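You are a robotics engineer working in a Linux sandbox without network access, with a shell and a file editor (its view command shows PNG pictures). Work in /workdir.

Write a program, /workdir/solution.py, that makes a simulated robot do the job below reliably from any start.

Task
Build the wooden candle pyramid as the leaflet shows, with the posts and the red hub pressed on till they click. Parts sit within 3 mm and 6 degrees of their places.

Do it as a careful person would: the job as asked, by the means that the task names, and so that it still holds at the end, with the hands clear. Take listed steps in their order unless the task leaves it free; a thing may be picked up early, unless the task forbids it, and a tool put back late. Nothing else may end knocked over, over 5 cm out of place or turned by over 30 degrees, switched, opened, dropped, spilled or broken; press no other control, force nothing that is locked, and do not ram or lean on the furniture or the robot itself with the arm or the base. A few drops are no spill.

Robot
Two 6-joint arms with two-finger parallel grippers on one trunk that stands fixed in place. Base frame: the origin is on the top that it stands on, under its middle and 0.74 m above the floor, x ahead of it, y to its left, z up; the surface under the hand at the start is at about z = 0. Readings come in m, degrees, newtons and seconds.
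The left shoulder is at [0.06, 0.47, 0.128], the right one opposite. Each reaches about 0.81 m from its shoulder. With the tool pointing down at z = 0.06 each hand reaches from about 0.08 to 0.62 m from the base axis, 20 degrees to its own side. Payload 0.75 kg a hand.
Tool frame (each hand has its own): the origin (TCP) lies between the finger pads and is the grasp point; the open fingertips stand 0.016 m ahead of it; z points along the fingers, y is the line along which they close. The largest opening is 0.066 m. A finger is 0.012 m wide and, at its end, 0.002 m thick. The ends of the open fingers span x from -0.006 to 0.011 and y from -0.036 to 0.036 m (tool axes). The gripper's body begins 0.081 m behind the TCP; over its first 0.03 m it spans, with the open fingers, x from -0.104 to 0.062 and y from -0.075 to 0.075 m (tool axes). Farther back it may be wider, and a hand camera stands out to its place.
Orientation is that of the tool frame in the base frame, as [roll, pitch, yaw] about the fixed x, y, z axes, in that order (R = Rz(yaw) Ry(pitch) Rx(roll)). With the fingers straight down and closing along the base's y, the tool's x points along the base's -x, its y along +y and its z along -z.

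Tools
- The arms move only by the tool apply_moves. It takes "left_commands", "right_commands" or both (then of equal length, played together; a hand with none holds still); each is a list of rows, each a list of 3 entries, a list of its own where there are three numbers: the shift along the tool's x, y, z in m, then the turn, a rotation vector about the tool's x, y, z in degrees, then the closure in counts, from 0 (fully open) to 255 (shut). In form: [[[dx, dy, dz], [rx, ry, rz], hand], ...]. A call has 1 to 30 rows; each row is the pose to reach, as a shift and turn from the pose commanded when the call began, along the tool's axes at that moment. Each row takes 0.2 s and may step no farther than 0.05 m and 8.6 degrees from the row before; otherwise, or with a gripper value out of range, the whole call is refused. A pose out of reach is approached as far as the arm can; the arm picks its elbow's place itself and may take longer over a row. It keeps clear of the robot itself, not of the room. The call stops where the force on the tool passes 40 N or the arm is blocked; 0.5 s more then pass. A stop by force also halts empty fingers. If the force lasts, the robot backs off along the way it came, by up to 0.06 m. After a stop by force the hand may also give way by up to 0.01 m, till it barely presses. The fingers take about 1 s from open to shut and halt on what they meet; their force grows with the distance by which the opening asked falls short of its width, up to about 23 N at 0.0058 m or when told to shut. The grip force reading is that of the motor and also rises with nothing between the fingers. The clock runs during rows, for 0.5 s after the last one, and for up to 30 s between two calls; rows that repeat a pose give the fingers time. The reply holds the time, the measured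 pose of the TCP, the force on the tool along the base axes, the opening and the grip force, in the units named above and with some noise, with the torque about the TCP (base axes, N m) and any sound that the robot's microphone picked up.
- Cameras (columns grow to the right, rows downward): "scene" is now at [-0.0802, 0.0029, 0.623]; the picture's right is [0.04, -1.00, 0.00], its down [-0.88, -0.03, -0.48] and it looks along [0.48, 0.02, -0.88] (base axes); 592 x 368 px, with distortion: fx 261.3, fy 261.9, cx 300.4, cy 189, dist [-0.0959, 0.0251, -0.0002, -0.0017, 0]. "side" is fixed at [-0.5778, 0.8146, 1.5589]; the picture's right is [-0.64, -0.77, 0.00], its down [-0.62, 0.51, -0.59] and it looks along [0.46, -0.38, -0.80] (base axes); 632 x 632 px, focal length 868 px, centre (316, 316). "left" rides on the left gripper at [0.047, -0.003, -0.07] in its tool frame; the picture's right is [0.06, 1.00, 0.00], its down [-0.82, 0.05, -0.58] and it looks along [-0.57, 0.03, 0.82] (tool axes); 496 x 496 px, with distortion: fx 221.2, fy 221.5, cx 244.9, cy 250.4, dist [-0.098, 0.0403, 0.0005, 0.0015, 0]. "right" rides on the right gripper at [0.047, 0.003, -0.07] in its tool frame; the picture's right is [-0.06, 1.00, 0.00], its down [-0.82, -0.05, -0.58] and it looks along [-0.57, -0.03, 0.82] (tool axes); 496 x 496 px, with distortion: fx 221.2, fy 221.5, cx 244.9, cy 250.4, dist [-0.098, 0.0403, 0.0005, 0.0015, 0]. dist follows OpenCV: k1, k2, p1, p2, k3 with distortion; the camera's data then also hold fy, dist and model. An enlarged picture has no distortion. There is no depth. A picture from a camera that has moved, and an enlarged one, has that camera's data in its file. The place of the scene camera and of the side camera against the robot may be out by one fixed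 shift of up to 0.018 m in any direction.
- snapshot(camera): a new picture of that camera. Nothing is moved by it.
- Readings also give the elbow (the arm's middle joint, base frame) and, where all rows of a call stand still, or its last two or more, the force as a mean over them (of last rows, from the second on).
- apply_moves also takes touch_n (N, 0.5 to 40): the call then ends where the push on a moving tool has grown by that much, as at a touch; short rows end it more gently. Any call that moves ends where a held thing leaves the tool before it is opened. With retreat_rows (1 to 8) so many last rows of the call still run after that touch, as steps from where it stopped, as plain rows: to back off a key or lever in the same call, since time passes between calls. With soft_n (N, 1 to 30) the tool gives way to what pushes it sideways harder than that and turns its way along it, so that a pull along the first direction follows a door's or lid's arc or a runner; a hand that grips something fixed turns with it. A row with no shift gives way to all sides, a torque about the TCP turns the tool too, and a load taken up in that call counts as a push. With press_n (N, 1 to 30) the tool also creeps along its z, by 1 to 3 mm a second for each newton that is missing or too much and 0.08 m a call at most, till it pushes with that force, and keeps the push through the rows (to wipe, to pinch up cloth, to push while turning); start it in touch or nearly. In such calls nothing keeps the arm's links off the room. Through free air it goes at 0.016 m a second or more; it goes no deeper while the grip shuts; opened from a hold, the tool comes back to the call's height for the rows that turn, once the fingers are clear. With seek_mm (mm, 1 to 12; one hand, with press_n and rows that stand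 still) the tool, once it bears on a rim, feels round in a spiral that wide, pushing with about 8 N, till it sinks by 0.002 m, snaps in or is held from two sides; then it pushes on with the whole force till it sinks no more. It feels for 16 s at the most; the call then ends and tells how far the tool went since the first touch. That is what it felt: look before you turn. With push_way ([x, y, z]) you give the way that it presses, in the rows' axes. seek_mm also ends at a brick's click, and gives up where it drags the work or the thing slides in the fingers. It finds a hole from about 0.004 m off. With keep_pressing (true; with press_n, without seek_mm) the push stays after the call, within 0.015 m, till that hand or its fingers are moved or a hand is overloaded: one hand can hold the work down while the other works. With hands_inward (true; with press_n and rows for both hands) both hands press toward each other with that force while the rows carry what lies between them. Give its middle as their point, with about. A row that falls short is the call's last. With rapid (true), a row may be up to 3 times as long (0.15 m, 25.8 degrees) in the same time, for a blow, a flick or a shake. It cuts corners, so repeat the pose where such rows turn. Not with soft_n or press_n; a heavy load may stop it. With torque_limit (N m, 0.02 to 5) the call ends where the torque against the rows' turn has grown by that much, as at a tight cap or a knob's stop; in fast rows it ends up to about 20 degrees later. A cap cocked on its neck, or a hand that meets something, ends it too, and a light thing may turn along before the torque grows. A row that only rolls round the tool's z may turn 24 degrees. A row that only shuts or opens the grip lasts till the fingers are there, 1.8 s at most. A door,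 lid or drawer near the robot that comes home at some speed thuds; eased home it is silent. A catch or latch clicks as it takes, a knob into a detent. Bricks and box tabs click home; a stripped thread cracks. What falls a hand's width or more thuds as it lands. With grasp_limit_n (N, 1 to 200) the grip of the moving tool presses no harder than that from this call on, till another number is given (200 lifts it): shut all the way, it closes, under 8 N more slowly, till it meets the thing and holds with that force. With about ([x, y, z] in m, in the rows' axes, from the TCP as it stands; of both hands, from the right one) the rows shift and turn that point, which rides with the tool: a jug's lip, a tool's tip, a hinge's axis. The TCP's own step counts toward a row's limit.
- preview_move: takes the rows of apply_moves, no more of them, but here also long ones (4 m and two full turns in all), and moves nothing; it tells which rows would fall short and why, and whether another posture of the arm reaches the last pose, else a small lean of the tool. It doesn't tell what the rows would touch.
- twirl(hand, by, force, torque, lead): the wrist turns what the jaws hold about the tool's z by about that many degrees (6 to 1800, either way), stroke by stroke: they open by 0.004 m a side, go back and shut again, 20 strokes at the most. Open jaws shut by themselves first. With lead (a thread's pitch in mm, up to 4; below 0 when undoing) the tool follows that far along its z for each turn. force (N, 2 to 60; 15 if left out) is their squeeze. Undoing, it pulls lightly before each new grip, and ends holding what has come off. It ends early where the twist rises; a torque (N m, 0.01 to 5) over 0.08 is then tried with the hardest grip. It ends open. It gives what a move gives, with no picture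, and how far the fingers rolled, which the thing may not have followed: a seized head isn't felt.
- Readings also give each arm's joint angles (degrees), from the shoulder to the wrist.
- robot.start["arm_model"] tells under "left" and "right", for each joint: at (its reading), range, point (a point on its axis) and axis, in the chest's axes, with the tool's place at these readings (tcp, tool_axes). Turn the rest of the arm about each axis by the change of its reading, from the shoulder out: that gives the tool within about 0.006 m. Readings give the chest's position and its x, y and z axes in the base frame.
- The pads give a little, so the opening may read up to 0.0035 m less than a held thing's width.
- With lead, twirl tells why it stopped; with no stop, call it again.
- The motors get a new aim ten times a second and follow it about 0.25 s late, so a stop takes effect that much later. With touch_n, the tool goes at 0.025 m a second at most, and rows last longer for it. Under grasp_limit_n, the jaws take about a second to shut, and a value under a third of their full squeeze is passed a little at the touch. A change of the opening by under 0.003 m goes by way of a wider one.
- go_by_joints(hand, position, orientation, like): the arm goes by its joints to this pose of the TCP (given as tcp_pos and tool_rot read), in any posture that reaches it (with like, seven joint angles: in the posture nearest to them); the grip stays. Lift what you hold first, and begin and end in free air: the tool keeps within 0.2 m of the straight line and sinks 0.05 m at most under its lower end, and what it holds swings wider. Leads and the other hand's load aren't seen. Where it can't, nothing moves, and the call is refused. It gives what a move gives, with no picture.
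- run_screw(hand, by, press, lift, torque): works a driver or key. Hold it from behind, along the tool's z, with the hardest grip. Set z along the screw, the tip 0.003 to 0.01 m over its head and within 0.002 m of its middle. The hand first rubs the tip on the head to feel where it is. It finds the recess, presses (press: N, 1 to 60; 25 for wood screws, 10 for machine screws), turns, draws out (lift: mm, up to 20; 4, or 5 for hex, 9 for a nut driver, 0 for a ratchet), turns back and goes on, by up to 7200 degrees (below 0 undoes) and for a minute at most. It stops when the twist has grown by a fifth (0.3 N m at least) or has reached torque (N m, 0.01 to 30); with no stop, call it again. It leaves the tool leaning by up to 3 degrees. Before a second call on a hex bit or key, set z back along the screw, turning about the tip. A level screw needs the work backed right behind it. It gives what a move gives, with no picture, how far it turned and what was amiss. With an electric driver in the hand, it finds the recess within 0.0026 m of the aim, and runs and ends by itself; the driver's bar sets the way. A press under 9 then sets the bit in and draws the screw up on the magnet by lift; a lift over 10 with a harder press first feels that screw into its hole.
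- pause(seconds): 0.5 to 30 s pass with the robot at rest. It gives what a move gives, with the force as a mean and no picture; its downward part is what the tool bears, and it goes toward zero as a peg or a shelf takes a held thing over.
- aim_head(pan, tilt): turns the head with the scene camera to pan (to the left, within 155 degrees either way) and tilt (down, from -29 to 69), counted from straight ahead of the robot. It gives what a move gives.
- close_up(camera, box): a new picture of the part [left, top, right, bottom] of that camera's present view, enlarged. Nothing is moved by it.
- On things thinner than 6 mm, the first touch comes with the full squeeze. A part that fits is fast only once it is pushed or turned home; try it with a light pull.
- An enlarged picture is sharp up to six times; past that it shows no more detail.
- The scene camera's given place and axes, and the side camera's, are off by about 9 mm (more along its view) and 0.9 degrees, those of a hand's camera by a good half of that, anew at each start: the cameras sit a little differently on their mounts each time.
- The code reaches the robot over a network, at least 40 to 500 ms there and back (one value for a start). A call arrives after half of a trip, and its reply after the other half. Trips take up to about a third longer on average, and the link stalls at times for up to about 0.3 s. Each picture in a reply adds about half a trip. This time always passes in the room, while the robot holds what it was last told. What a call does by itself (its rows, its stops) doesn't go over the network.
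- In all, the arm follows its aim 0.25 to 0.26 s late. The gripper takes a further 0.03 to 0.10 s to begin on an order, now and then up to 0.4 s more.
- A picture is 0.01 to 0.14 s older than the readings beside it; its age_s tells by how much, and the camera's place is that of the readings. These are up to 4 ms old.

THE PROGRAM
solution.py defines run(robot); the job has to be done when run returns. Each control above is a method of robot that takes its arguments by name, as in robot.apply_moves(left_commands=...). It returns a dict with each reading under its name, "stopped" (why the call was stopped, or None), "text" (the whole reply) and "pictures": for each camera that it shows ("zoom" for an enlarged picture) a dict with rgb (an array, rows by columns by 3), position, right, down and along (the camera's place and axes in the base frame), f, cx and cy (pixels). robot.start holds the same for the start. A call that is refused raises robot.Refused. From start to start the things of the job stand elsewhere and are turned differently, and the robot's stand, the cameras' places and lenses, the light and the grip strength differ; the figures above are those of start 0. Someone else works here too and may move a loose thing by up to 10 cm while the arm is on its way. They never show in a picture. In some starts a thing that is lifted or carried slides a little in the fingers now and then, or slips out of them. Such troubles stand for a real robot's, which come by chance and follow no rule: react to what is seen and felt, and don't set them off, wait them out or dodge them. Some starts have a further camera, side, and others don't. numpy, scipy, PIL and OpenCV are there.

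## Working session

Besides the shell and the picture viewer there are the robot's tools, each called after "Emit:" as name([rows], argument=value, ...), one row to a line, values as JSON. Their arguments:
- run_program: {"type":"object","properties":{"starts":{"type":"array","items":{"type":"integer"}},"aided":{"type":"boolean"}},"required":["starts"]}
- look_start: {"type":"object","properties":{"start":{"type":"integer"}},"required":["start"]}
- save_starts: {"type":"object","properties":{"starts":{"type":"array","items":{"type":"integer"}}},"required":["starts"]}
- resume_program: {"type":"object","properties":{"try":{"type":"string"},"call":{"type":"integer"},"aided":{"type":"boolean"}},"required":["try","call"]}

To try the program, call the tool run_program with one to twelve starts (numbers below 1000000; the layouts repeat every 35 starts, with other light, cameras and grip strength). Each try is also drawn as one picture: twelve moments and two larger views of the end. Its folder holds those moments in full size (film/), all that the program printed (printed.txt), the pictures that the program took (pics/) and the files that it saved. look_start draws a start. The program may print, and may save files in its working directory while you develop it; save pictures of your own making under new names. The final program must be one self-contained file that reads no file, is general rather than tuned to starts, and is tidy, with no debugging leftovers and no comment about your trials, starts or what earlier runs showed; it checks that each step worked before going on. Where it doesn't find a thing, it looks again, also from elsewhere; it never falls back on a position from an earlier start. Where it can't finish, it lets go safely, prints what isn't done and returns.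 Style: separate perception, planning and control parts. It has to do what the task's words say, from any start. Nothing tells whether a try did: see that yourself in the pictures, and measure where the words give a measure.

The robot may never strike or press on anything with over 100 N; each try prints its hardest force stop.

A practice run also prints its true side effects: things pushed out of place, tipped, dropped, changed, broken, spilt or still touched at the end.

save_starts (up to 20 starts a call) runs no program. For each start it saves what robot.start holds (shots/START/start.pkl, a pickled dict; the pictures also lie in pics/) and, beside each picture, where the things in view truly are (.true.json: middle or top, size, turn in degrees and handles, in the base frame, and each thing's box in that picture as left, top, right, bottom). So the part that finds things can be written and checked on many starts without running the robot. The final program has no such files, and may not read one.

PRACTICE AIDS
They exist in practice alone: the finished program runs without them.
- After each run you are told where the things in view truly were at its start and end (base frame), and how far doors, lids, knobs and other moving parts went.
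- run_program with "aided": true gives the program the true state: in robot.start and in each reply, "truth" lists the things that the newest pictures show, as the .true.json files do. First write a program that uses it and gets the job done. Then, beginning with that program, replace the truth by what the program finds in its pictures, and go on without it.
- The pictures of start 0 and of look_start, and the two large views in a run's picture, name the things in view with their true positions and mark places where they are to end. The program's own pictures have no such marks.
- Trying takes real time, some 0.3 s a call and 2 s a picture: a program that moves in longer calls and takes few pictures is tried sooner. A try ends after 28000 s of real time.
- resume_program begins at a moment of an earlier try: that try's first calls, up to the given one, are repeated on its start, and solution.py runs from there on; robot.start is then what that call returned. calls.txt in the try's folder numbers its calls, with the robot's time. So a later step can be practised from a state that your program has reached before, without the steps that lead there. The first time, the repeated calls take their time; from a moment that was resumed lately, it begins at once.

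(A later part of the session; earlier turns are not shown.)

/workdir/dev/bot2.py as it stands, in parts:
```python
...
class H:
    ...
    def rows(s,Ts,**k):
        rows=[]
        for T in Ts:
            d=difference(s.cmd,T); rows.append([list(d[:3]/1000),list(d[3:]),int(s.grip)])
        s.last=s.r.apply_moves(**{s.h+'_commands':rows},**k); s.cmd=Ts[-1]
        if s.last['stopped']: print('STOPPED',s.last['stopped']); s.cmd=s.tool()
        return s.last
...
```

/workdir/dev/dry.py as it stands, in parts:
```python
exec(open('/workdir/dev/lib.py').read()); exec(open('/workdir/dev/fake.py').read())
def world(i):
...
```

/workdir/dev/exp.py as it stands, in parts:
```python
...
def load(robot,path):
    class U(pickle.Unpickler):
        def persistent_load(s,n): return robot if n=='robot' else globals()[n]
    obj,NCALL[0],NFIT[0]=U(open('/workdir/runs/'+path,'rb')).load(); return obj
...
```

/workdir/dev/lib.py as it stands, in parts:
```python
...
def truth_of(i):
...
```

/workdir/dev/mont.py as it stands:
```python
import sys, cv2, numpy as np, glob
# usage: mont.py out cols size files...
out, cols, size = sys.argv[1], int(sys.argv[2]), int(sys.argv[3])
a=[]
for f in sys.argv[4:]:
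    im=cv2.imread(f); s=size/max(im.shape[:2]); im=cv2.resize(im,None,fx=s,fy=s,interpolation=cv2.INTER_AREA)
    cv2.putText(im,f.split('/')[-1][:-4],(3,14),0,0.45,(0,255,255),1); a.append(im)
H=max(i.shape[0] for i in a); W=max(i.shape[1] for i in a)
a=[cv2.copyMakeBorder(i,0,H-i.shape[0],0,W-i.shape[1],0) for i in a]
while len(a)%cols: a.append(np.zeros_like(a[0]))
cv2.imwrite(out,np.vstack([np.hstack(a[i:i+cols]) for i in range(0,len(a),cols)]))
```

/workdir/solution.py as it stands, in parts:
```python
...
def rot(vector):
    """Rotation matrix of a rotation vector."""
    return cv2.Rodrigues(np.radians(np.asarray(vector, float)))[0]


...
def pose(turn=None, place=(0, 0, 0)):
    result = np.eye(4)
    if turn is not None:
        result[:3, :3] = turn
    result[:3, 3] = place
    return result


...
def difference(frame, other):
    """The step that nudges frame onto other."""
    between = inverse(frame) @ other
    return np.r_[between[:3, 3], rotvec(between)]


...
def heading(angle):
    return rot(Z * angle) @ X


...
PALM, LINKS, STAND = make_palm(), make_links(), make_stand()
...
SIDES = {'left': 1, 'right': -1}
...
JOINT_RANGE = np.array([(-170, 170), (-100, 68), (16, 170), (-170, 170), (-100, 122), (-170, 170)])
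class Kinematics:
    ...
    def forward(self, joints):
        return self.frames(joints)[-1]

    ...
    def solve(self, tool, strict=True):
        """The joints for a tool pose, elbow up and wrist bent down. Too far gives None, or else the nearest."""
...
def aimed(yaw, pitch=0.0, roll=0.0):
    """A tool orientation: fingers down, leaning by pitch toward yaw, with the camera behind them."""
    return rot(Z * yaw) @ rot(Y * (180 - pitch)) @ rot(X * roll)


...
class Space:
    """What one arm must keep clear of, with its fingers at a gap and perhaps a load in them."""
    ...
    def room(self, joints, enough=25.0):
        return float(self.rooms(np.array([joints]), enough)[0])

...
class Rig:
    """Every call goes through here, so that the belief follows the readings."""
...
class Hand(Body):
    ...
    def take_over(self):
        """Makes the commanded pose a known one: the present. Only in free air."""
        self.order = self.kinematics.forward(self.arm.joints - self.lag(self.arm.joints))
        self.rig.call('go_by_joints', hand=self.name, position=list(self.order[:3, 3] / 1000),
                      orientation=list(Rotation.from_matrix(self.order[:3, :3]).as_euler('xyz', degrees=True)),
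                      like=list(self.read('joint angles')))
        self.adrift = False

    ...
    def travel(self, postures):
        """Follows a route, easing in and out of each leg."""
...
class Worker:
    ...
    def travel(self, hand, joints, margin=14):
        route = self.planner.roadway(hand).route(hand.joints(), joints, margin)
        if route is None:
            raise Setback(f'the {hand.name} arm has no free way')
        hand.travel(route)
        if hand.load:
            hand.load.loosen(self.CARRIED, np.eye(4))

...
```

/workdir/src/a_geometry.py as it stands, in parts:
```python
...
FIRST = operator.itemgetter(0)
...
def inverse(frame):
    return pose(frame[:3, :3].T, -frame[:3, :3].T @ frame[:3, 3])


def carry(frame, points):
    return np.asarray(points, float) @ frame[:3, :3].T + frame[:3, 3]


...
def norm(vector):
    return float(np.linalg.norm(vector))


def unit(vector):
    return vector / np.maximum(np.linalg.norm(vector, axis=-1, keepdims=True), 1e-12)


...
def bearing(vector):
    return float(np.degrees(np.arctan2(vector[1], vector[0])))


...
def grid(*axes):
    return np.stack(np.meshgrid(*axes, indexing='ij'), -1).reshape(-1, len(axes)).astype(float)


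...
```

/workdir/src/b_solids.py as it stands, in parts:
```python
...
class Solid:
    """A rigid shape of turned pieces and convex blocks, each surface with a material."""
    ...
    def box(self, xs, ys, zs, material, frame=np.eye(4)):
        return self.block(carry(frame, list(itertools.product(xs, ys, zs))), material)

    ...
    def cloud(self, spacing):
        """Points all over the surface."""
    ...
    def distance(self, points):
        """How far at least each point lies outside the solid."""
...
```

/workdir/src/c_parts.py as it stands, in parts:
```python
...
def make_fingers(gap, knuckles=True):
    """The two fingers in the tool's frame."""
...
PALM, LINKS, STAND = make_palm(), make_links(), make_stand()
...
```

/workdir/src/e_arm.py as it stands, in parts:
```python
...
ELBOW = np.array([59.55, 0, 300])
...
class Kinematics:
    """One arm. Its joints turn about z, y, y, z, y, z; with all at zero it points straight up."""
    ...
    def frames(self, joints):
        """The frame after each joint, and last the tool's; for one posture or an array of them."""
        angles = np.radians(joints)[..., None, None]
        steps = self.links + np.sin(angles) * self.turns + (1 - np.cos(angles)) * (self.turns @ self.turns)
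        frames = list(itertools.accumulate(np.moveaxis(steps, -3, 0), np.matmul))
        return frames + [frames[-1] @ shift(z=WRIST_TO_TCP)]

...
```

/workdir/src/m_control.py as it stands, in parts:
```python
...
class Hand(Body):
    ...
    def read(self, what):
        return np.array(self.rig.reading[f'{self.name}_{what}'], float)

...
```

```bash
cd /workdir; cat > dev/e_prev2.py <<'EOF'

def run(robot):
    import pickle, time
    rig = Rig(robot); rng = np.random.default_rng(int(1e6 * abs(robot.start['left_tcp_pos'][1])) + int(1e4 * robot.start['right_tcp_pos'][0]))
    for h in rig.hands.values():
        h.take_over(); h.travel([h.parking])
    out = []; t0 = time.time()
    while len(out) < 500 and time.time() - t0 < 420:
        name = ('left', 'right')[rng.integers(2)]; h = rig.hands[name]; s = SIDES[name]
        if rng.random() < 0.7:
            p = h.kinematics.shoulder * (1, 1, 0) + heading(s * rng.uniform(-110, 50)) * rng.uniform(110, 300)
        else:
            p = np.array([rng.uniform(20, 220), rng.uniform(-170, 170), 0])
        p[2] = rng.uniform(15, 150) if rng.random() < 0.4 else rng.uniform(15, 60)
        T = pose(rot(heading(rng.uniform(0, 360)) * rng.uniform(0, 45)) @ aimed(rng.uniform(0, 360)), p)
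        q = h.kinematics.solve(T)
        if q is None or (q < JOINT_RANGE[:, 0]).any() or (q > JOINT_RANGE[:, 1]).any() or abs(q[5]) > 160 or abs(q[3]) > 85: continue
        sp = Space(h.kinematics, [(STAND, np.eye(4))], 40); room = sp.room(q, 100.)
        if room < -5: continue
        park = h.parking; rows = []
        for share in (0.33, 0.67, 1):
            step = difference(h.order, h.kinematics.forward(park + (q - park) * share)); rows.append([list(step[:3] / 1000), list(step[3:]), 0])
        r = robot.preview_move(**{name + '_commands': rows})
        out.append((name, q, room, r['text']))
    pickle.dump(out, open('prev.pkl', 'wb')); print(len(out), time.time() - t0)
EOF
cat src/*.py dev/e_prev2.py > solution.py
```

```text
(no output)
```

Emit:
run_program(starts=[1,2,3], aided=true)

```text
start 1: the program ran to its end; ended at 196 s after 504 calls; force stops 0; side effects: none; picture: runs/025_start1/film.png
truly, at the start (base frame, m): pyramid base middle [0.302, -0.104, 0.016], turned -15.0 degrees; turntable middle [0.446, -0.336, 0.076], turned -176.0 degrees; wooden snowman middle [0.13, -0.363, 0.025], turned 54.0 degrees; wooden snowman middle [0.293, -0.427, 0.025], turned 72.0 degrees; wooden snowman middle [0.315, -0.283, 0.025], turned 166.0 degrees; small red candle middle [0.129, -0.296, 0.028], turned 171.0 degrees; small red candle middle [0.551, -0.244, 0.028], turned 142.0 degrees; red crossbar middle [0.19, 0.067, 0.006], turned -171.0 degrees; wooden vane middle [0.347, 0.234, 0.006], turned -62.0 degrees; wooden vane middle [0.191, 0.347, 0.006], turned -67.0 degrees; wooden vane middle [0.311, 0.395, 0.006], turned 4.0 degrees; wooden vane middle [0.134, 0.194, 0.006], turned -45.0 degrees; wooden vane middle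 [0.487, 0.298, 0.006], turned 60.0 degrees; wooden vane middle [0.473, -0.056, 0.006], turned 67.0 degrees; turned post middle [0.34, -0.356, 0.061], turned -116.0 degrees; turned post middle [0.272, -0.378, 0.061], turned -87.0 degrees
truly, at the end (base frame, m): pyramid base middle [0.302, -0.104, 0.016], turned -15.0 degrees; turntable middle [0.446, -0.336, 0.076], turned -176.0 degrees; wooden snowman middle [0.13, -0.363, 0.025], turned 54.0 degrees; wooden snowman middle [0.293, -0.427, 0.025], turned 72.0 degrees; wooden snowman middle [0.315, -0.283, 0.025], turned 166.0 degrees; small red candle middle [0.129, -0.296, 0.028], turned 171.0 degrees; small red candle middle [0.551, -0.244, 0.028], turned 142.0 degrees; red crossbar middle [0.19, 0.067, 0.006], turned -171.0 degrees; wooden vane middle [0.347, 0.234, 0.006], turned -62.0 degrees; wooden vane middle [0.191, 0.347, 0.006], turned -67.0 degrees; wooden vane middle [0.311, 0.395, 0.006], turned 4.0 degrees; wooden vane middle [0.134, 0.194, 0.006], turned -45.0 degrees; wooden vane middle [0.487, 0.298, 0.006], turned 60.0 degrees; wooden vane middle [0.473, -0.056, 0.006], turned 67.0 degrees; turned post middle [0.34, -0.356, 0.061], turned -116.0 degrees; turned post middle [0.272, -0.378, 0.061], turned -87.0 degrees
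500 344.5178828239441

start 2: the program ran to its end; ended at 140 s after 504 calls; force stops 0; side effects: none; picture: runs/025_start2/film.png
truly, at the start (base frame, m): pyramid base middle [0.341, -0.004, 0.016], turned -91.0 degrees; turntable middle [0.487, -0.293, 0.076], turned -91.0 degrees; wooden snowman middle [0.165, -0.036, 0.025], turned 133.0 degrees; wooden snowman middle [0.406, -0.15, 0.025], turned -46.0 degrees; wooden snowman middle [0.233, -0.337, 0.025], turned 131.0 degrees; small red candle middle [0.271, -0.145, 0.028], turned -17.0 degrees; small red candle middle [0.288, -0.253, 0.028], turned -54.0 degrees; red crossbar middle [0.147, 0.309, 0.006], turned 122.0 degrees; wooden vane middle [0.311, 0.346, 0.006], turned -91.0 degrees; wooden vane middle [0.493, 0.364, 0.006], turned -94.0 degrees; wooden vane middle [0.532, 0.04, 0.006], turned -103.0 degrees; wooden vane middle [0.502, 0.234, 0.006], turned -21.0 degrees; wooden vane middle [0.293, 0.179, 0.006], turned -171.0 degrees; wooden vane middle [0.137, 0.104, 0.006], turned -137.0 degrees; turned post middle [0.32, -0.205, 0.061], turned -114.0 degrees; turned post middle [0.333, -0.363, 0.061], turned -67.0 degrees
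truly, at the end (base frame, m): pyramid base middle [0.341, -0.004, 0.016], turned -91.0 degrees; turntable middle [0.487, -0.293, 0.076], turned -91.0 degrees; wooden snowman middle [0.165, -0.036, 0.025], turned 133.0 degrees; wooden snowman middle [0.406, -0.15, 0.025], turned -46.0 degrees; wooden snowman middle [0.233, -0.337, 0.025], turned 131.0 degrees; small red candle middle [0.271, -0.145, 0.028], turned -17.0 degrees; small red candle middle [0.288, -0.253, 0.028], turned -54.0 degrees; red crossbar middle [0.147, 0.309, 0.006], turned 122.0 degrees; wooden vane middle [0.311, 0.346, 0.006], turned -91.0 degrees; wooden vane middle [0.493, 0.364, 0.006], turned -94.0 degrees; wooden vane middle [0.532, 0.04, 0.006], turned -103.0 degrees; wooden vane middle [0.502, 0.234, 0.006], turned -21.0 degrees; wooden vane middle [0.293, 0.179, 0.006], turned -171.0 degrees; wooden vane middle [0.137, 0.104, 0.006], turned -137.0 degrees; turned post middle [0.32, -0.205, 0.061], turned -114.0 degrees; turned post middle [0.333, -0.363, 0.061], turned -67.0 degrees
500 275.73853492736816

start 3: the program ran to its end; ended at 76 s after 504 calls; force stops 0; side effects: none; picture: runs/025_start3/film.png
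truly, at the start (base frame, m): pyramid base middle [0.331, -0.063, 0.016], turned -88.0 degrees; turntable middle [0.431, -0.263, 0.076], turned -6.0 degrees; wooden snowman middle [0.438, -0.43, 0.025], turned -104.0 degrees; wooden snowman middle [0.516, -0.27, 0.025], turned 99.0 degrees; wooden snowman middle [0.278, -0.387, 0.025], turned 106.0 degrees; small red candle middle [0.403, -0.35, 0.028], turned 125.0 degrees; small red candle middle [0.297, -0.289, 0.028], turned 122.0 degrees; red crossbar middle [0.275, 0.159, 0.006], turned -90.0 degrees; wooden vane middle [0.502, 0.411, 0.006], turned 67.0 degrees; wooden vane middle [0.388, 0.448, 0.006], turned 62.0 degrees; wooden vane middle [0.285, 0.347, 0.006], turned 106.0 degrees; wooden vane middle [0.369, 0.193, 0.02], turned -180.0 degrees; wooden vane middle [0.493, 0.164, 0.006], turned -58.0 degrees; wooden vane middle [0.161, 0.151, 0.006], turned 125.0 degrees; turned post middle [0.245, -0.315, 0.061], turned -87.0 degrees; turned post middle [0.505, -0.463, 0.061], turned -88.0 degrees
truly, at the end (base frame, m): pyramid base middle [0.331, -0.063, 0.016], turned -88.0 degrees; turntable middle [0.431, -0.263, 0.076], turned -6.0 degrees; wooden snowman middle [0.438, -0.43, 0.025], turned -104.0 degrees; wooden snowman middle [0.516, -0.27, 0.025], turned 99.0 degrees; wooden snowman middle [0.278, -0.387, 0.025], turned 106.0 degrees; small red candle middle [0.403, -0.35, 0.028], turned 125.0 degrees; small red candle middle [0.297, -0.289, 0.028], turned 122.0 degrees; red crossbar middle [0.275, 0.159, 0.006], turned -90.0 degrees; wooden vane middle [0.502, 0.411, 0.006], turned 67.0 degrees; wooden vane middle [0.388, 0.448, 0.006], turned 62.0 degrees; wooden vane middle [0.285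, 0.347, 0.006], turned 106.0 degrees; wooden vane middle [0.369, 0.193, 0.02], turned -180.0 degrees; wooden vane middle [0.493, 0.164, 0.006], turned -58.0 degrees; wooden vane middle [0.161, 0.151, 0.006], turned 125.0 degrees; turned post middle [0.245, -0.315, 0.061], turned -87.0 degrees; turned post middle [0.505, -0.463, 0.061], turned -88.0 degrees
500 196.41142868995667
```

```bash
cd /workdir; export OMP_NUM_THREADS=1; cat > dev/y1.py <<'EOF'
exec(open('/workdir/dev/lib.py').read())
import re
D=sum((pickle.load(open(f,'rb')) for f in glob.glob('/workdir/runs/025_start*/prev.pkl')),[])
C=collections.Counter(re.sub(r'[-\d.]+','#',t)[:170].replace('left','X').replace('right','X') for *_,t in D)
for k,v in C.most_common(12): print(v,k)
K={n:Kinematics(s) for n,s in SIDES.items()}
bad=np.array(['every row' not in t for *_,t in D]); room=np.array([r for _,_,r,_ in D])
for lo,hi in ((-5,0),(0,5),(5,10),(10,20),(20,30),(30,50),(50,101)):
    m=(room>=lo)&(room<hi); print(lo,hi,m.sum(),bad[m].sum())
EOF
python dev/y1.py
```

```text
1154 every row is in reach
147 X hand would fall short: row # (row #: joint # at its end (# is at the shoulder); short by # m and # degrees; another posture of the arm reaches the last pose)
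97 X hand would fall short: row # (row #: the arm would meet the robot's body; short by # m and # degrees; no clear posture reaches the last pose from here)
42 X hand would fall short: row # (row #: the arm would meet the robot's body; short by # m and # degrees; no clear posture reaches the last pose from here; it does with
40 X hand would fall short: row # (row #: the arm would meet the robot's body; short by # m and # degrees; no clear posture reaches the last pose from here; it does with 
5 X hand would fall short: row # (row #: joint # at its end (# is at the shoulder); short by # m and # degrees; no clear posture reaches the last pose from here)
4 X hand would fall short: row # (row #: joint # at its end (# is at the shoulder); short by # m and # degrees; no clear posture reaches the last pose from here; it doe
4 X hand would fall short: row # (row #: the arm would meet the robot's body; short by # m and # degrees; another posture of the arm reaches the last pose)
3 X hand would fall short: row # (row #: joint # at its end (# is at the shoulder); short by # m and # degrees; no clear posture reaches the last pose from here; it does
2 X hand would fall short: row # (row #: the arm is stretched; short by # m and # degrees; another posture of the arm reaches the last pose)
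2 X hand would fall short: row #, # (row #: joint # at its end (# is at the shoulder); short by # m and # degrees; another posture of the arm reaches the last pose)
-5 0 135 54
0 5 169 58
5 10 140 50
10 20 294 69
20 30 274 54
30 50 307 50
50 101 181 11
```

```bash
cd /workdir; export OMP_NUM_THREADS=1; cat > dev/y2.py <<'EOF'
exec(open('/workdir/dev/lib.py').read())
from scipy.optimize import minimize
D=sum((pickle.load(open(f,'rb')) for f in glob.glob('/workdir/runs/025_start*/prev.pkl')),[])
K={n:Kinematics(s) for n,s in SIDES.items()}
rows=[]
for n,q,room,t in D:
    if 'every row' in t or 'another posture' in t: b=0
    elif "robot's body" in t and 'no clear' in t: b=1
    else: continue
    rows.append((n,q,room,b,t))
bad=np.array([r[3] for r in rows]); Q=np.array([r[1] for r in rows]); T=np.array([K[r[0]].forward(r[1]) for r in rows]); S=np.array([K[r[0]].shoulder for r in rows])
P=T[:,:3,3]; mast=np.linalg.norm(P[:,:2],axis=1)<np.linalg.norm((P-S)[:,:2],axis=1)
print('near mast',mast.sum(),bad[mast].sum(),'near foot',(~mast).sum(),bad[~mast].sum())
def best(f,m):
    o=np.argsort(f[m]); b=bad[m][o]; err=np.cumsum(1-b)+(b.sum()-np.cumsum(b)); k=err.argmin(); return int(err[k]),round(float(f[m][o][k]),1),round(float(f[m][bad[m]==1].max()),1)
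m=~mast
print('J3',best(-Q[:,2],m))
for z in (16,0,-30,-60,-80,-100,-130,-160,-200):
    p=P+z*T[:,:3,2]; print(z,'horizontal',best(np.linalg.norm((p-S)[:,:2],axis=1),m),'to shoulder',best(np.linalg.norm(p-S,axis=1),m),'to foot',best(np.linalg.norm(p-S*(1,1,0.4),axis=1),m))
print('room',best(np.array([r[2] for r in rows]),m),best(np.array([r[2] for r in rows]),mast))
pickle.dump((rows,bad,Q,T,S,mast),open('data/prev.pkl','wb'))
EOF
python dev/y2.py
```

```text
near mast 437 3 near foot 1051 176
J3 (139, -157.5, -138.4)
16 horizontal (114, 139.1, 248.5) to shoulder (165, 163.7, 269.2) to foot (111, 144.7, 249.1)
0 horizontal (114, 151.5, 241.5) to shoulder (155, 172.5, 258.2) to foot (101, 148.6, 241.5)
-30 horizontal (114, 157.3, 229.1) to shoulder (132, 157.6, 239.0) to foot (87, 159.4, 229.7)
-60 horizontal (124, 167.1, 217.8) to shoulder (121, 165.3, 222.2) to foot (71, 175.6, 221.4)
-80 horizontal (134, 149.3, 211.0) to shoulder (116, 168.7, 212.7) to foot (80, 175.1, 218.0)
-100 horizontal (140, 153.2, 204.9) to shoulder (117, 153.2, 205.0) to foot (88, 190.5, 217.8)
-130 horizontal (149, 154.0, 217.3) to shoulder (114, 165.6, 218.6) to foot (100, 196.4, 243.1)
-160 horizontal (163, 149.1, 234.4) to shoulder (119, 167.9, 239.2) to foot (115, 212.6, 269.4)
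-200 horizontal (175, 76.7, 257.2) to shoulder (139, 175.8, 269.5) to foot (143, 229.9, 305.5)
room (175, -3.9, 37.2) (4, -4.5, 6.0)
```

```bash
cd /workdir; export OMP_NUM_THREADS=1; cat > dev/y3.py <<'EOF'
exec(open('/workdir/dev/lib.py').read())
rows,bad,Q,T,S,mast=pickle.load(open('data/prev.pkl','rb'))
K={n:Kinematics(s) for n,s in SIDES.items()}
m=~mast; bad=bad[m]; T=T[m]; S=S[m]; Q=Q[m]; names=[r[0] for r,k in zip(rows,m) if k]
F=np.array([K[n].frames(q) for n,q in zip(names,Q)])
hp=grid((-90,-60,-30,0,30,60),(-60,-30,0,30,60),range(-200,21,20))
HP=np.einsum('nij,pj->npi',T[:,:3,:3],hp)+T[:,None,:3,3]
body={}
for z in range(-40,170,20): body['axis',z]=S*(1,1,0)+Z*z
for s in np.linspace(0.1,1,7): body['upper',round(s,2)]=np.array([carry(f[1],ELBOW*s) for f in F])
rem=bad==1; good=bad==0
feats={(k,tuple(p)):np.linalg.norm(HP[:,i]-b,axis=1) for k,b in body.items() for i,p in enumerate(hp)}
for it in range(8):
    sc=[]
    for k,f in feats.items():
        thr=np.sort(f[good])[1]; sc.append(((f[rem]<thr).sum(),k,thr))
    n,k,thr=max(sc,key=FIRST); print(n,k,round(thr,1)); rem&=~(feats[k]<thr)
    if not rem.any(): break
print('left',rem.sum(),'of',bad.sum())
# my own solids
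hand=np.vstack([make_fingers(66).cloud(8),PALM.cloud(8)])
def best(f):
    o=np.argsort(f); b=bad[o]; err=np.cumsum(1-b)+(b.sum()-np.cumsum(b)); k=err.argmin(); return int(err[k]),round(float(f[o][k]),1),round(float(f[bad==1].max()),1)
pts=[carry(t,hand) for t in T]
print('stand',best(np.array([STAND.distance(p).min() for p in pts])))
for l in range(3): print('link',l,best(np.array([LINKS[l].distance(carry(inverse(f[l]),p)).min() for p,f in zip(pts,F)])))
print('axis',best(np.array([np.linalg.norm((p-s)[:,:2],axis=1).min() for p,s in zip(pts,S)])))
EOF
python dev/y3.py
```

```text
75 (('axis', 0), (np.float64(0.0), np.float64(-30.0), np.float64(0.0))) 141.8
56 (('axis', 0), (np.float64(0.0), np.float64(30.0), np.float64(-60.0))) 171.6
10 (('axis', 0), (np.float64(0.0), np.float64(-30.0), np.float64(-60.0))) 170.6
9 (('axis', 20), (np.float64(60.0), np.float64(60.0), np.float64(20.0))) 75.8
5 (('axis', -40), (np.float64(-90.0), np.float64(0.0), np.float64(-200.0))) 241.0
5 (('axis', 20), (np.float64(-30.0), np.float64(60.0), np.float64(0.0))) 106.9
3 (('axis', 20), (np.float64(-30.0), np.float64(-60.0), np.float64(-20.0))) 115.7
2 (('axis', -40), (np.float64(-30.0), np.float64(60.0), np.float64(-100.0))) 188.6
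left 11 of 176
stand (53, 30.6, 48.0)
link 0 (137, 37.5, 64.0)
link 1 (125, 48.3, 84.4)
link 2 (177, 16.2, 122.9)
axis (143, 85.8, 109.7)
```

```bash
cd /workdir; export OMP_NUM_THREADS=1; cat > dev/y4.py <<'EOF'
exec(open('/workdir/dev/lib.py').read())
from scipy.optimize import minimize
rows,bad,Q,T,S,mast=pickle.load(open('data/prev.pkl','rb'))
m=~mast; bad=bad[m]; T=T[m].copy(); S=S[m]; Q=Q[m]
T[:,:3,3]-=S*(1,1,0)
def best(f):
    o=np.argsort(f); b=bad[o]; err=np.cumsum(1-b)+(b.sum()-np.cumsum(b)); k=err.argmin(); return int(err[k]),round(float(f[o][k]),1),round(float(f[bad==1].max()),1),round(float(f[bad==0].min()),1)
def pts(hand): return np.einsum('nij,pj->npi',T[:,:3,:3],hand)+T[:,None,:3,3]
res=[]
for hn,hand in (('f66',make_fingers(66).cloud(12)),('f66+rail',np.vstack([make_fingers(66).cloud(12),Solid().box((-22,22),(-75,75),(-114,-81),1).cloud(14)])),('all',np.vstack([make_fingers(66).cloud(12),PALM.cloud(14)])),('f0',make_fingers(0).cloud(12))):
    P=pts(hand); r=np.hypot(P[...,0],P[...,1])
    for R in (0,40,70,100,115,130):
        for H in (-40,0,20,40,60,80):
            res.append((best(np.hypot((r-R).clip(0),(P[...,2]-H).clip(0)).min(1)),hn,'cyl',R,H))
    for x in (60,80,100,120):
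        for y in (60,80,100,120):
            for H in (0,20,50,80):
                res.append((best(np.linalg.norm((np.abs(P)-(x,y,H)).clip(0),axis=2).min(1)),hn,'box',x,y,H))
for r in sorted(res)[:12]: print(r)
EOF
python dev/y4.py
```

```text
((22, 39.5, 54.2, 26.9), 'all', 'cyl', 70, 60)
((23, 8.8, 18.4, 0.7), 'all', 'cyl', 100, 80)
((24, 15.4, 31.7, 8.6), 'all', 'cyl', 100, 60)
((24, 76.5, 90.2, 62.3), 'all', 'cyl', 40, 40)
((27, 50.4, 66.3, 38.6), 'all', 'cyl', 70, 40)
((28, 8.8, 77.8, 3.7), 'f66+rail', 'cyl', 100, 80)
((28, 15.4, 88.1, 8.6), 'f66+rail', 'cyl', 100, 60)
((28, 40.9, 113.8, 34.5), 'f66+rail', 'cyl', 70, 60)
((28, 76.5, 149.8, 68.4), 'f66+rail', 'cyl', 40, 40)
((29, 120.8, 134.8, 106.2), 'all', 'cyl', 0, 20)
((30, 0.3, 7.2, 0.0), 'all', 'cyl', 115, 80)
((30, 15.4, 88.1, 8.6), 'f66', 'cyl', 100, 60)
```

```bash
cd /workdir; export OMP_NUM_THREADS=1; cat > dev/y5.py <<'EOF'
exec(open('/workdir/dev/lib.py').read())
for i in range(20):
    F=pickle.load(open(f'/workdir/data/found{i}.pkl','rb'))
    b=[t for t in truth_of(i) if t['name']=='pyramid base'][0]; d=(np.array(b['centre'])*1000-[f for n,f in F if n=='base'][0][:3,3])*(1,1,0)
    o=[(round(min(norm((f[:3,3]+d-(60,s*470,0))[:2]) for s in (1,-1))),n,(f[:2,3]+d[:2]).round()) for n,f in F[:-1] if n not in('rack','leaflet')]
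    print(i,[x for x in sorted(o,key=FIRST) if x[0]<185])
rows,bad,Q,T,S,mast=pickle.load(open('data/prev.pkl','rb'))
m=~mast; bad=bad[m]; T=T[m].copy(); S=S[m]; Q=Q[m]; T[:,:3,3]-=S*(1,1,0)
r=np.hypot(T[:,0,3],T[:,1,3])
for k in np.argsort(r+1000*(T[:,2,3]>60))[:70]:
    out=unit(T[k,:3,3]*(1,1,0)); 
    if not bad[k] or r[k]>135: print(bad[k],round(r[k]),round(T[k,2,3]),'lean out',round(-np.degrees(np.arcsin(T[k,:3,2]@out))),'y.out',round(T[k,:3,1]@out,2),'x.out',round(T[k,:3,0]@out,2),Q[k].round())
EOF
python dev/y5.py
```

```text
0 []
1 [(128, 'snowman', array([ 130., -363.])), (140, 'vane', array([174., 389.]))]
2 [(182, 'crossbar', array([148., 310.]))]
3 []
4 [(170, 'vane', array([221., 524.]))]
5 [(155, 'hub', array([ 152., -345.])), (157, 'snowman', array([ 210., -425.])), (182, 'vane', array([242., 483.]))]
6 [(170, 'vane', array([226., 510.]))]
7 [(132, 'vane', array([119., 352.]))]
8 [(154, 'vane', array([212., 489.]))]
9 [(172, 'vane', array([112., 306.]))]
10 [(133, 'vane', array([168., 393.])), (156, 'snowman', array([  87., -317.])), (173, 'post', array([ 193., -360.]))]
11 [(106, 'vane', array([163., 446.]))]
12 [(129, 'vane', array([189., 468.])), (135, 'snowman', array([ 134., -357.])), (145, 'snowman', array([ 205., -464.]))]
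13 [(183, 'crossbar', array([146., 308.]))]
14 [(142, 'vane', array([ 92., 332.])), (172, 'snowman', array([ 161., -331.]))]
15 [(182, 'vane', array([204., 582.]))]
16 [(152, 'snowman', array([ 193., -397.])), (175, 'crossbar', array([204., 371.]))]
17 [(127, 'crossbar', array([ 66., 343.])), (173, 'snowman', array([ 233., -473.]))]
18 [(183, 'crossbar', array([234., 414.]))]
19 []
0 133 17 lean out 26 y.out -0.17 x.out -0.89 [  1.  -3. 146.  -8.  65.   8.]
1 135 57 lean out 28 y.out 0.82 x.out -0.33 [ 43.  -5. 141. -13.  80. 100.]
1 135 34 lean out 4 y.out -0.52 x.out -0.85 [-28. -27. 156.   3.  55. -37.]
1 135 47 lean out 1 y.out 0.85 x.out -0.52 [-103.  -28.  155.   17.   61.   27.]
```

```bash
cd /workdir; export OMP_NUM_THREADS=1; cat > dev/y6.py <<'EOF'
exec(open('/workdir/dev/lib.py').read())
from scipy.optimize import minimize
rows,bad,Q,T,S,mast=pickle.load(open('data/prev.pkl','rb'))
m=~mast; bad=bad[m]; T=T[m].copy(); S=S[m]; Q=Q[m]; txt=[r[4] for r,k in zip(rows,m) if k]; side=np.sign(S[:,1])
T[:,:3,3]-=S*(1,1,0)
def best(f):
    o=np.argsort(f); b=bad[o]; err=np.cumsum(1-b)+(b.sum()-np.cumsum(b)); k=err.argmin(); return int(err[k]),round(float(f[o][k]),1),round(float(f[bad==1].max()),1),round(float(f[bad==0].min()),1)
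hand=np.vstack([make_fingers(66).cloud(10),PALM.cloud(12)])
P=np.einsum('nij,pj->npi',T[:,:3,:3],hand)+T[:,None,:3,3]; r=np.hypot(P[...,0],P[...,1]); z=P[...,2]
def seg(a,b):
    d=np.array(b)-a; t=(((r-a[0])*d[0]+(z-a[1])*d[1])/(d@d)).clip(0,1); return np.hypot(r-a[0]-t*d[0],z-a[1]-t*d[1])
res=[]
for R0 in (80,90,100,106):
  for H0 in (0,14,30,45):
    for R1 in (50,70,85):
      for H1 in (60,70,80,90):
        res.append((best(np.minimum(seg((R0,H0),(R1,H1)),seg((0,H1),(R1,H1))).min(1)),R0,H0,R1,H1))
for x in sorted(res)[:6]: print(x)
(_,thr,_,_),R0,H0,R1,H1=min(res); d=np.minimum(seg((R0,H0),(R1,H1)),seg((0,H1),(R1,H1))); f=d.min(1)
for k in np.argsort(f):
    if (f[k]<thr)!=bad[k]:
        j=d[k].argmin(); print(bad[k],round(f[k]-thr,1),'hand pt',hand[j].round(),'r,z',round(r[k,j]),round(z[k,j]),'bearing',round(bearing(P[k,j])*side[k]),Q[k].round())
EOF
python dev/y6.py
```

```text
((18, 28.4, 41.8, 20.8), 90, 14, 85, 60)
((19, 28.4, 41.8, 20.8), 80, 0, 85, 60)
((19, 28.4, 41.8, 20.8), 80, 14, 85, 60)
((19, 28.4, 41.8, 20.8), 80, 30, 85, 60)
((19, 28.4, 41.8, 20.8), 80, 45, 85, 60)
((19, 28.4, 41.8, 20.8), 90, 0, 85, 60)
0 -7.6 hand pt [ 62. -11. -69.] r,z 87 81 bearing -22 [  7. -43. 166.  33.  41. -40.]
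0 -7.3 hand pt [ 7. 35. 16.] r,z 110 24 bearing -85 [101.   1. 142. -15.  72. -26.]
0 -7.3 hand pt [ 26.  60. -31.] r,z 109 37 bearing -68 [-52. -17. 156. -35.  60.  25.]
0 -5.3 hand pt [ 7. 35. 16.] r,z 112 29 bearing -68 [-71.   3. 139.  -1.  73. -59.]
0 -4.4 hand pt [-3. 35. 16.] r,z 110 52 bearing -73 [-55.   3. 137. -10.  80. -88.]
0 -1.4 hand pt [-27. -60. -31.] r,z 112 62 bearing -75 [ 56. -27. 156.  33.  54.  53.]
0 -0.7 hand pt [ -0.  60. -31.] r,z 110 71 bearing -105 [110. -11. 147.  -7.  60. -77.]
0 -0.6 hand pt [ 26. -37. -31.] r,z 109 74 bearing -91 [118. -13. 150. -17.  63.  55.]
0 -0.0 hand pt [-27. -60. -31.] r,z 114 55 bearing -61 [-61. -19. 152.   3.  46. 108.]
1 0.5 hand pt [-27.  60. -48.] r,z 113 67 bearing 18 [ -43.  -21.  157.   34.   46. -151.]
1 0.7 hand pt [-3. 35. 16.] r,z 115 56 bearing -48 [ -46.   -6.  139.    6.   79. -141.]
1 0.8 hand pt [12. 45. -7.] r,z 114 65 bearing -118 [111. -21. 148.  -5.  64. -37.]
1 2.1 hand pt [ -9. -42.   1.] r,z 108 80 bearing -45 [-69. -39. 153.  15.  64.  89.]
1 2.4 hand pt [ 26. -37. -31.] r,z 101 86 bearing -120 [-101.  -41.  158.    0.   59.    7.]
1 2.6 hand pt [-109.  -17. -117.] r,z 103 85 bearing 9 [  2. -10. 153.  60.  50.  92.]
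1 4.9 hand pt [-22.  75. -81.] r,z 102 89 bearing -20 [  15.  -25.  158.    4.   33. -108.]
1 8.6 hand pt [-22.  75. -81.] r,z 110 87 bearing 43 [-22. -32. 162. -52.  36. -47.]
1 9.7 hand pt [-22. -75. -81.] r,z 112 87 bearing 17 [ 22. -18. 154.  -0.  36. 100.]
1 13.4 hand pt [  7. -35.  16.] r,z 117 87 bearing 29 [-59. -38. 149.  24.  85. -40.]
```

```bash
cd /workdir; export OMP_NUM_THREADS=1; grep -B2 -h 'turned turntable' runs/023_start8/log.txt runs/023_start0/log.txt | grep -e 'fit .*turntable' -e turned | cut -c1-150 | head -60
```

```text
[10|11]   fit 4 scene turntable ok sup 0.87 n 259 sur 0.8 [ 0.12  0.76  2.09 -0.05  0.32  0.73]
[10|11]   turned turntable by 14.2
[105|182]   fit 49 left turntable ok sup 0.96 n 260 sur 0.8 [ 0.66  0.2  -0.1  -0.3  -0.03  0.36]
[105|182]   turned turntable by 0.4
[120|201]   fit 54 left turntable ok sup 0.95 n 257 sur 1.0 [ 0.09  0.37  0.08 -0.09 -0.    0.02]
[120|201]   turned turntable by -1.5
[132|228]   fit 60 left turntable ok sup 0.76 n 260 sur 1.4 [-1.14  0.19 -0.11  0.02  0.25 -0.11]
[132|228]   turned turntable by -79.5
[135|237]   fit 62 left turntable ok sup 0.96 n 259 sur 0.4 [ 0.23  0.11 -0.08 -0.   -0.08 -0.74]
[135|237]   turned turntable by 80.3
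[139|248]   fit 64 left turntable ok sup 0.78 n 260 sur 0.8 [-0.58 -0.14 -0.   -0.    0.11 -0.04]
[139|248]   turned turntable by -73.5
[161|295]   fit 71 right turntable ok sup 0.75 n 260 sur 0.5 [ 0.36 -0.18 -0.09  0.02 -0.03  0.28]
[161|295]   turned turntable by 84.3
[164|304]   fit 73 right turntable ok sup 0.88 n 260 sur 0.9 [-0.21  0.59  0.06  0.04  0.01 -1.35]
[164|304]   turned turntable by -11.8
[173|323]   fit 79 right turntable ok sup 0.58/0.86 n 259 sur 1.3 [  0.31  -0.29  -1.22   0.55  -2.59 -12.96]
[173|323]   turned turntable by 5.0
[182|336]   fit 84 right turntable ok sup 0.73 n 260 sur 1.2 [-0.54 -0.02 -0.06  0.03 -0.01 -0.15]
[182|336]   turned turntable by 10.4
[196|364]   fit 90 left turntable ok sup 0.90 n 259 sur 1.4 [-1.    0.49  0.53 -0.09 -0.    0.63]
[196|364]   turned turntable by -6.8
[206|379]   fit 95 left turntable ok sup 0.91 n 258 sur 0.4 [-0.11  0.08 -0.03 -0.   -0.07 -0.03]
[206|379]   turned turntable by 1.5
[11|12]   fit 5 scene turntable ok sup 0.76 n 258 sur 0.5 [ 2.28 -0.64 -0.02 -0.04  0.03  0.03]
[11|12]   turned turntable by -57.0
[84|167]   fit 41 right turntable ok sup 0.93 n 257 sur 0.8 [ 0.6  -0.02  0.41  0.14  0.08 -0.09]
[84|167]   turned turntable by -0.1
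[89|178]   fit 45 right turntable ok sup 0.84 n 254 sur 1.1 [ 0.2  -0.04 -0.08  0.2   0.08 -0.11]
[93|186]   fit 46 right turntable ok sup 0.89 n 255 sur 1.4 [ 0.05  0.46  0.37 -0.01  0.03 -0.79]
[93|186]   turned turntable by 0.7
[106|217]   fit 52 right turntable ok sup 0.82 n 260 sur 1.4 [ 1.14 -0.42 -0.07  0.03 -0.11 -0.03]
[106|217]   turned turntable by 77.9
[109|224]   fit 54 right turntable ok sup 0.93 n 260 sur 0.8 [ 0.5   0.03 -0.08 -0.04 -0.04 -1.68]
[109|224]   turned turntable by -78.1
[113|235]   fit 56 right turntable ok sup 0.94 n 260 sur 0.9 [ 0.24  0.61 -0.06  0.1  -0.03 -0.32]
[113|235]   turned turntable by -0.4
[118|242]   fit 60 right turntable ok sup 0.86 n 255 sur 1.5 [-0.24 -0.09 -0.15 -0.1  -0.14 -0.06]
[122|248]   fit 61 right turntable ok sup 0.94 n 256 sur 1.2 [ 0.11 -0.45  0.06  0.08  0.02 -0.05]
[122|248]   turned turntable by -1.5
[135|280]   fit 67 right turntable ok sup 0.90 n 258 sur 1.7 [-0.75 -0.13  0.86 -0.09  0.   -1.38]
[135|280]   turned turntable by 0.2
[141|289]   fit 71 right turntable ok sup 0.74 n 220 sur 1.2 [ 0.07  0.19 -0.09 -0.12  0.15  0.04]
[145|297]   fit 72 right turntable ok sup 0.76 n 260 sur 1.6 [-0.4  -0.    0.53  0.12 -0.   -0.03]
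[145|297]   turned turntable by -7.6
```

```bash
cd /workdir; export OMP_NUM_THREADS=1; f=runs/023_start8/fits; python dev/mont.py /tmp/m.png 3 490 $f/060.jpg $f/062.jpg $f/071.jpg $f/073.jpg $f/079.jpg $f/084.jpg
```

```text
(no output)
```

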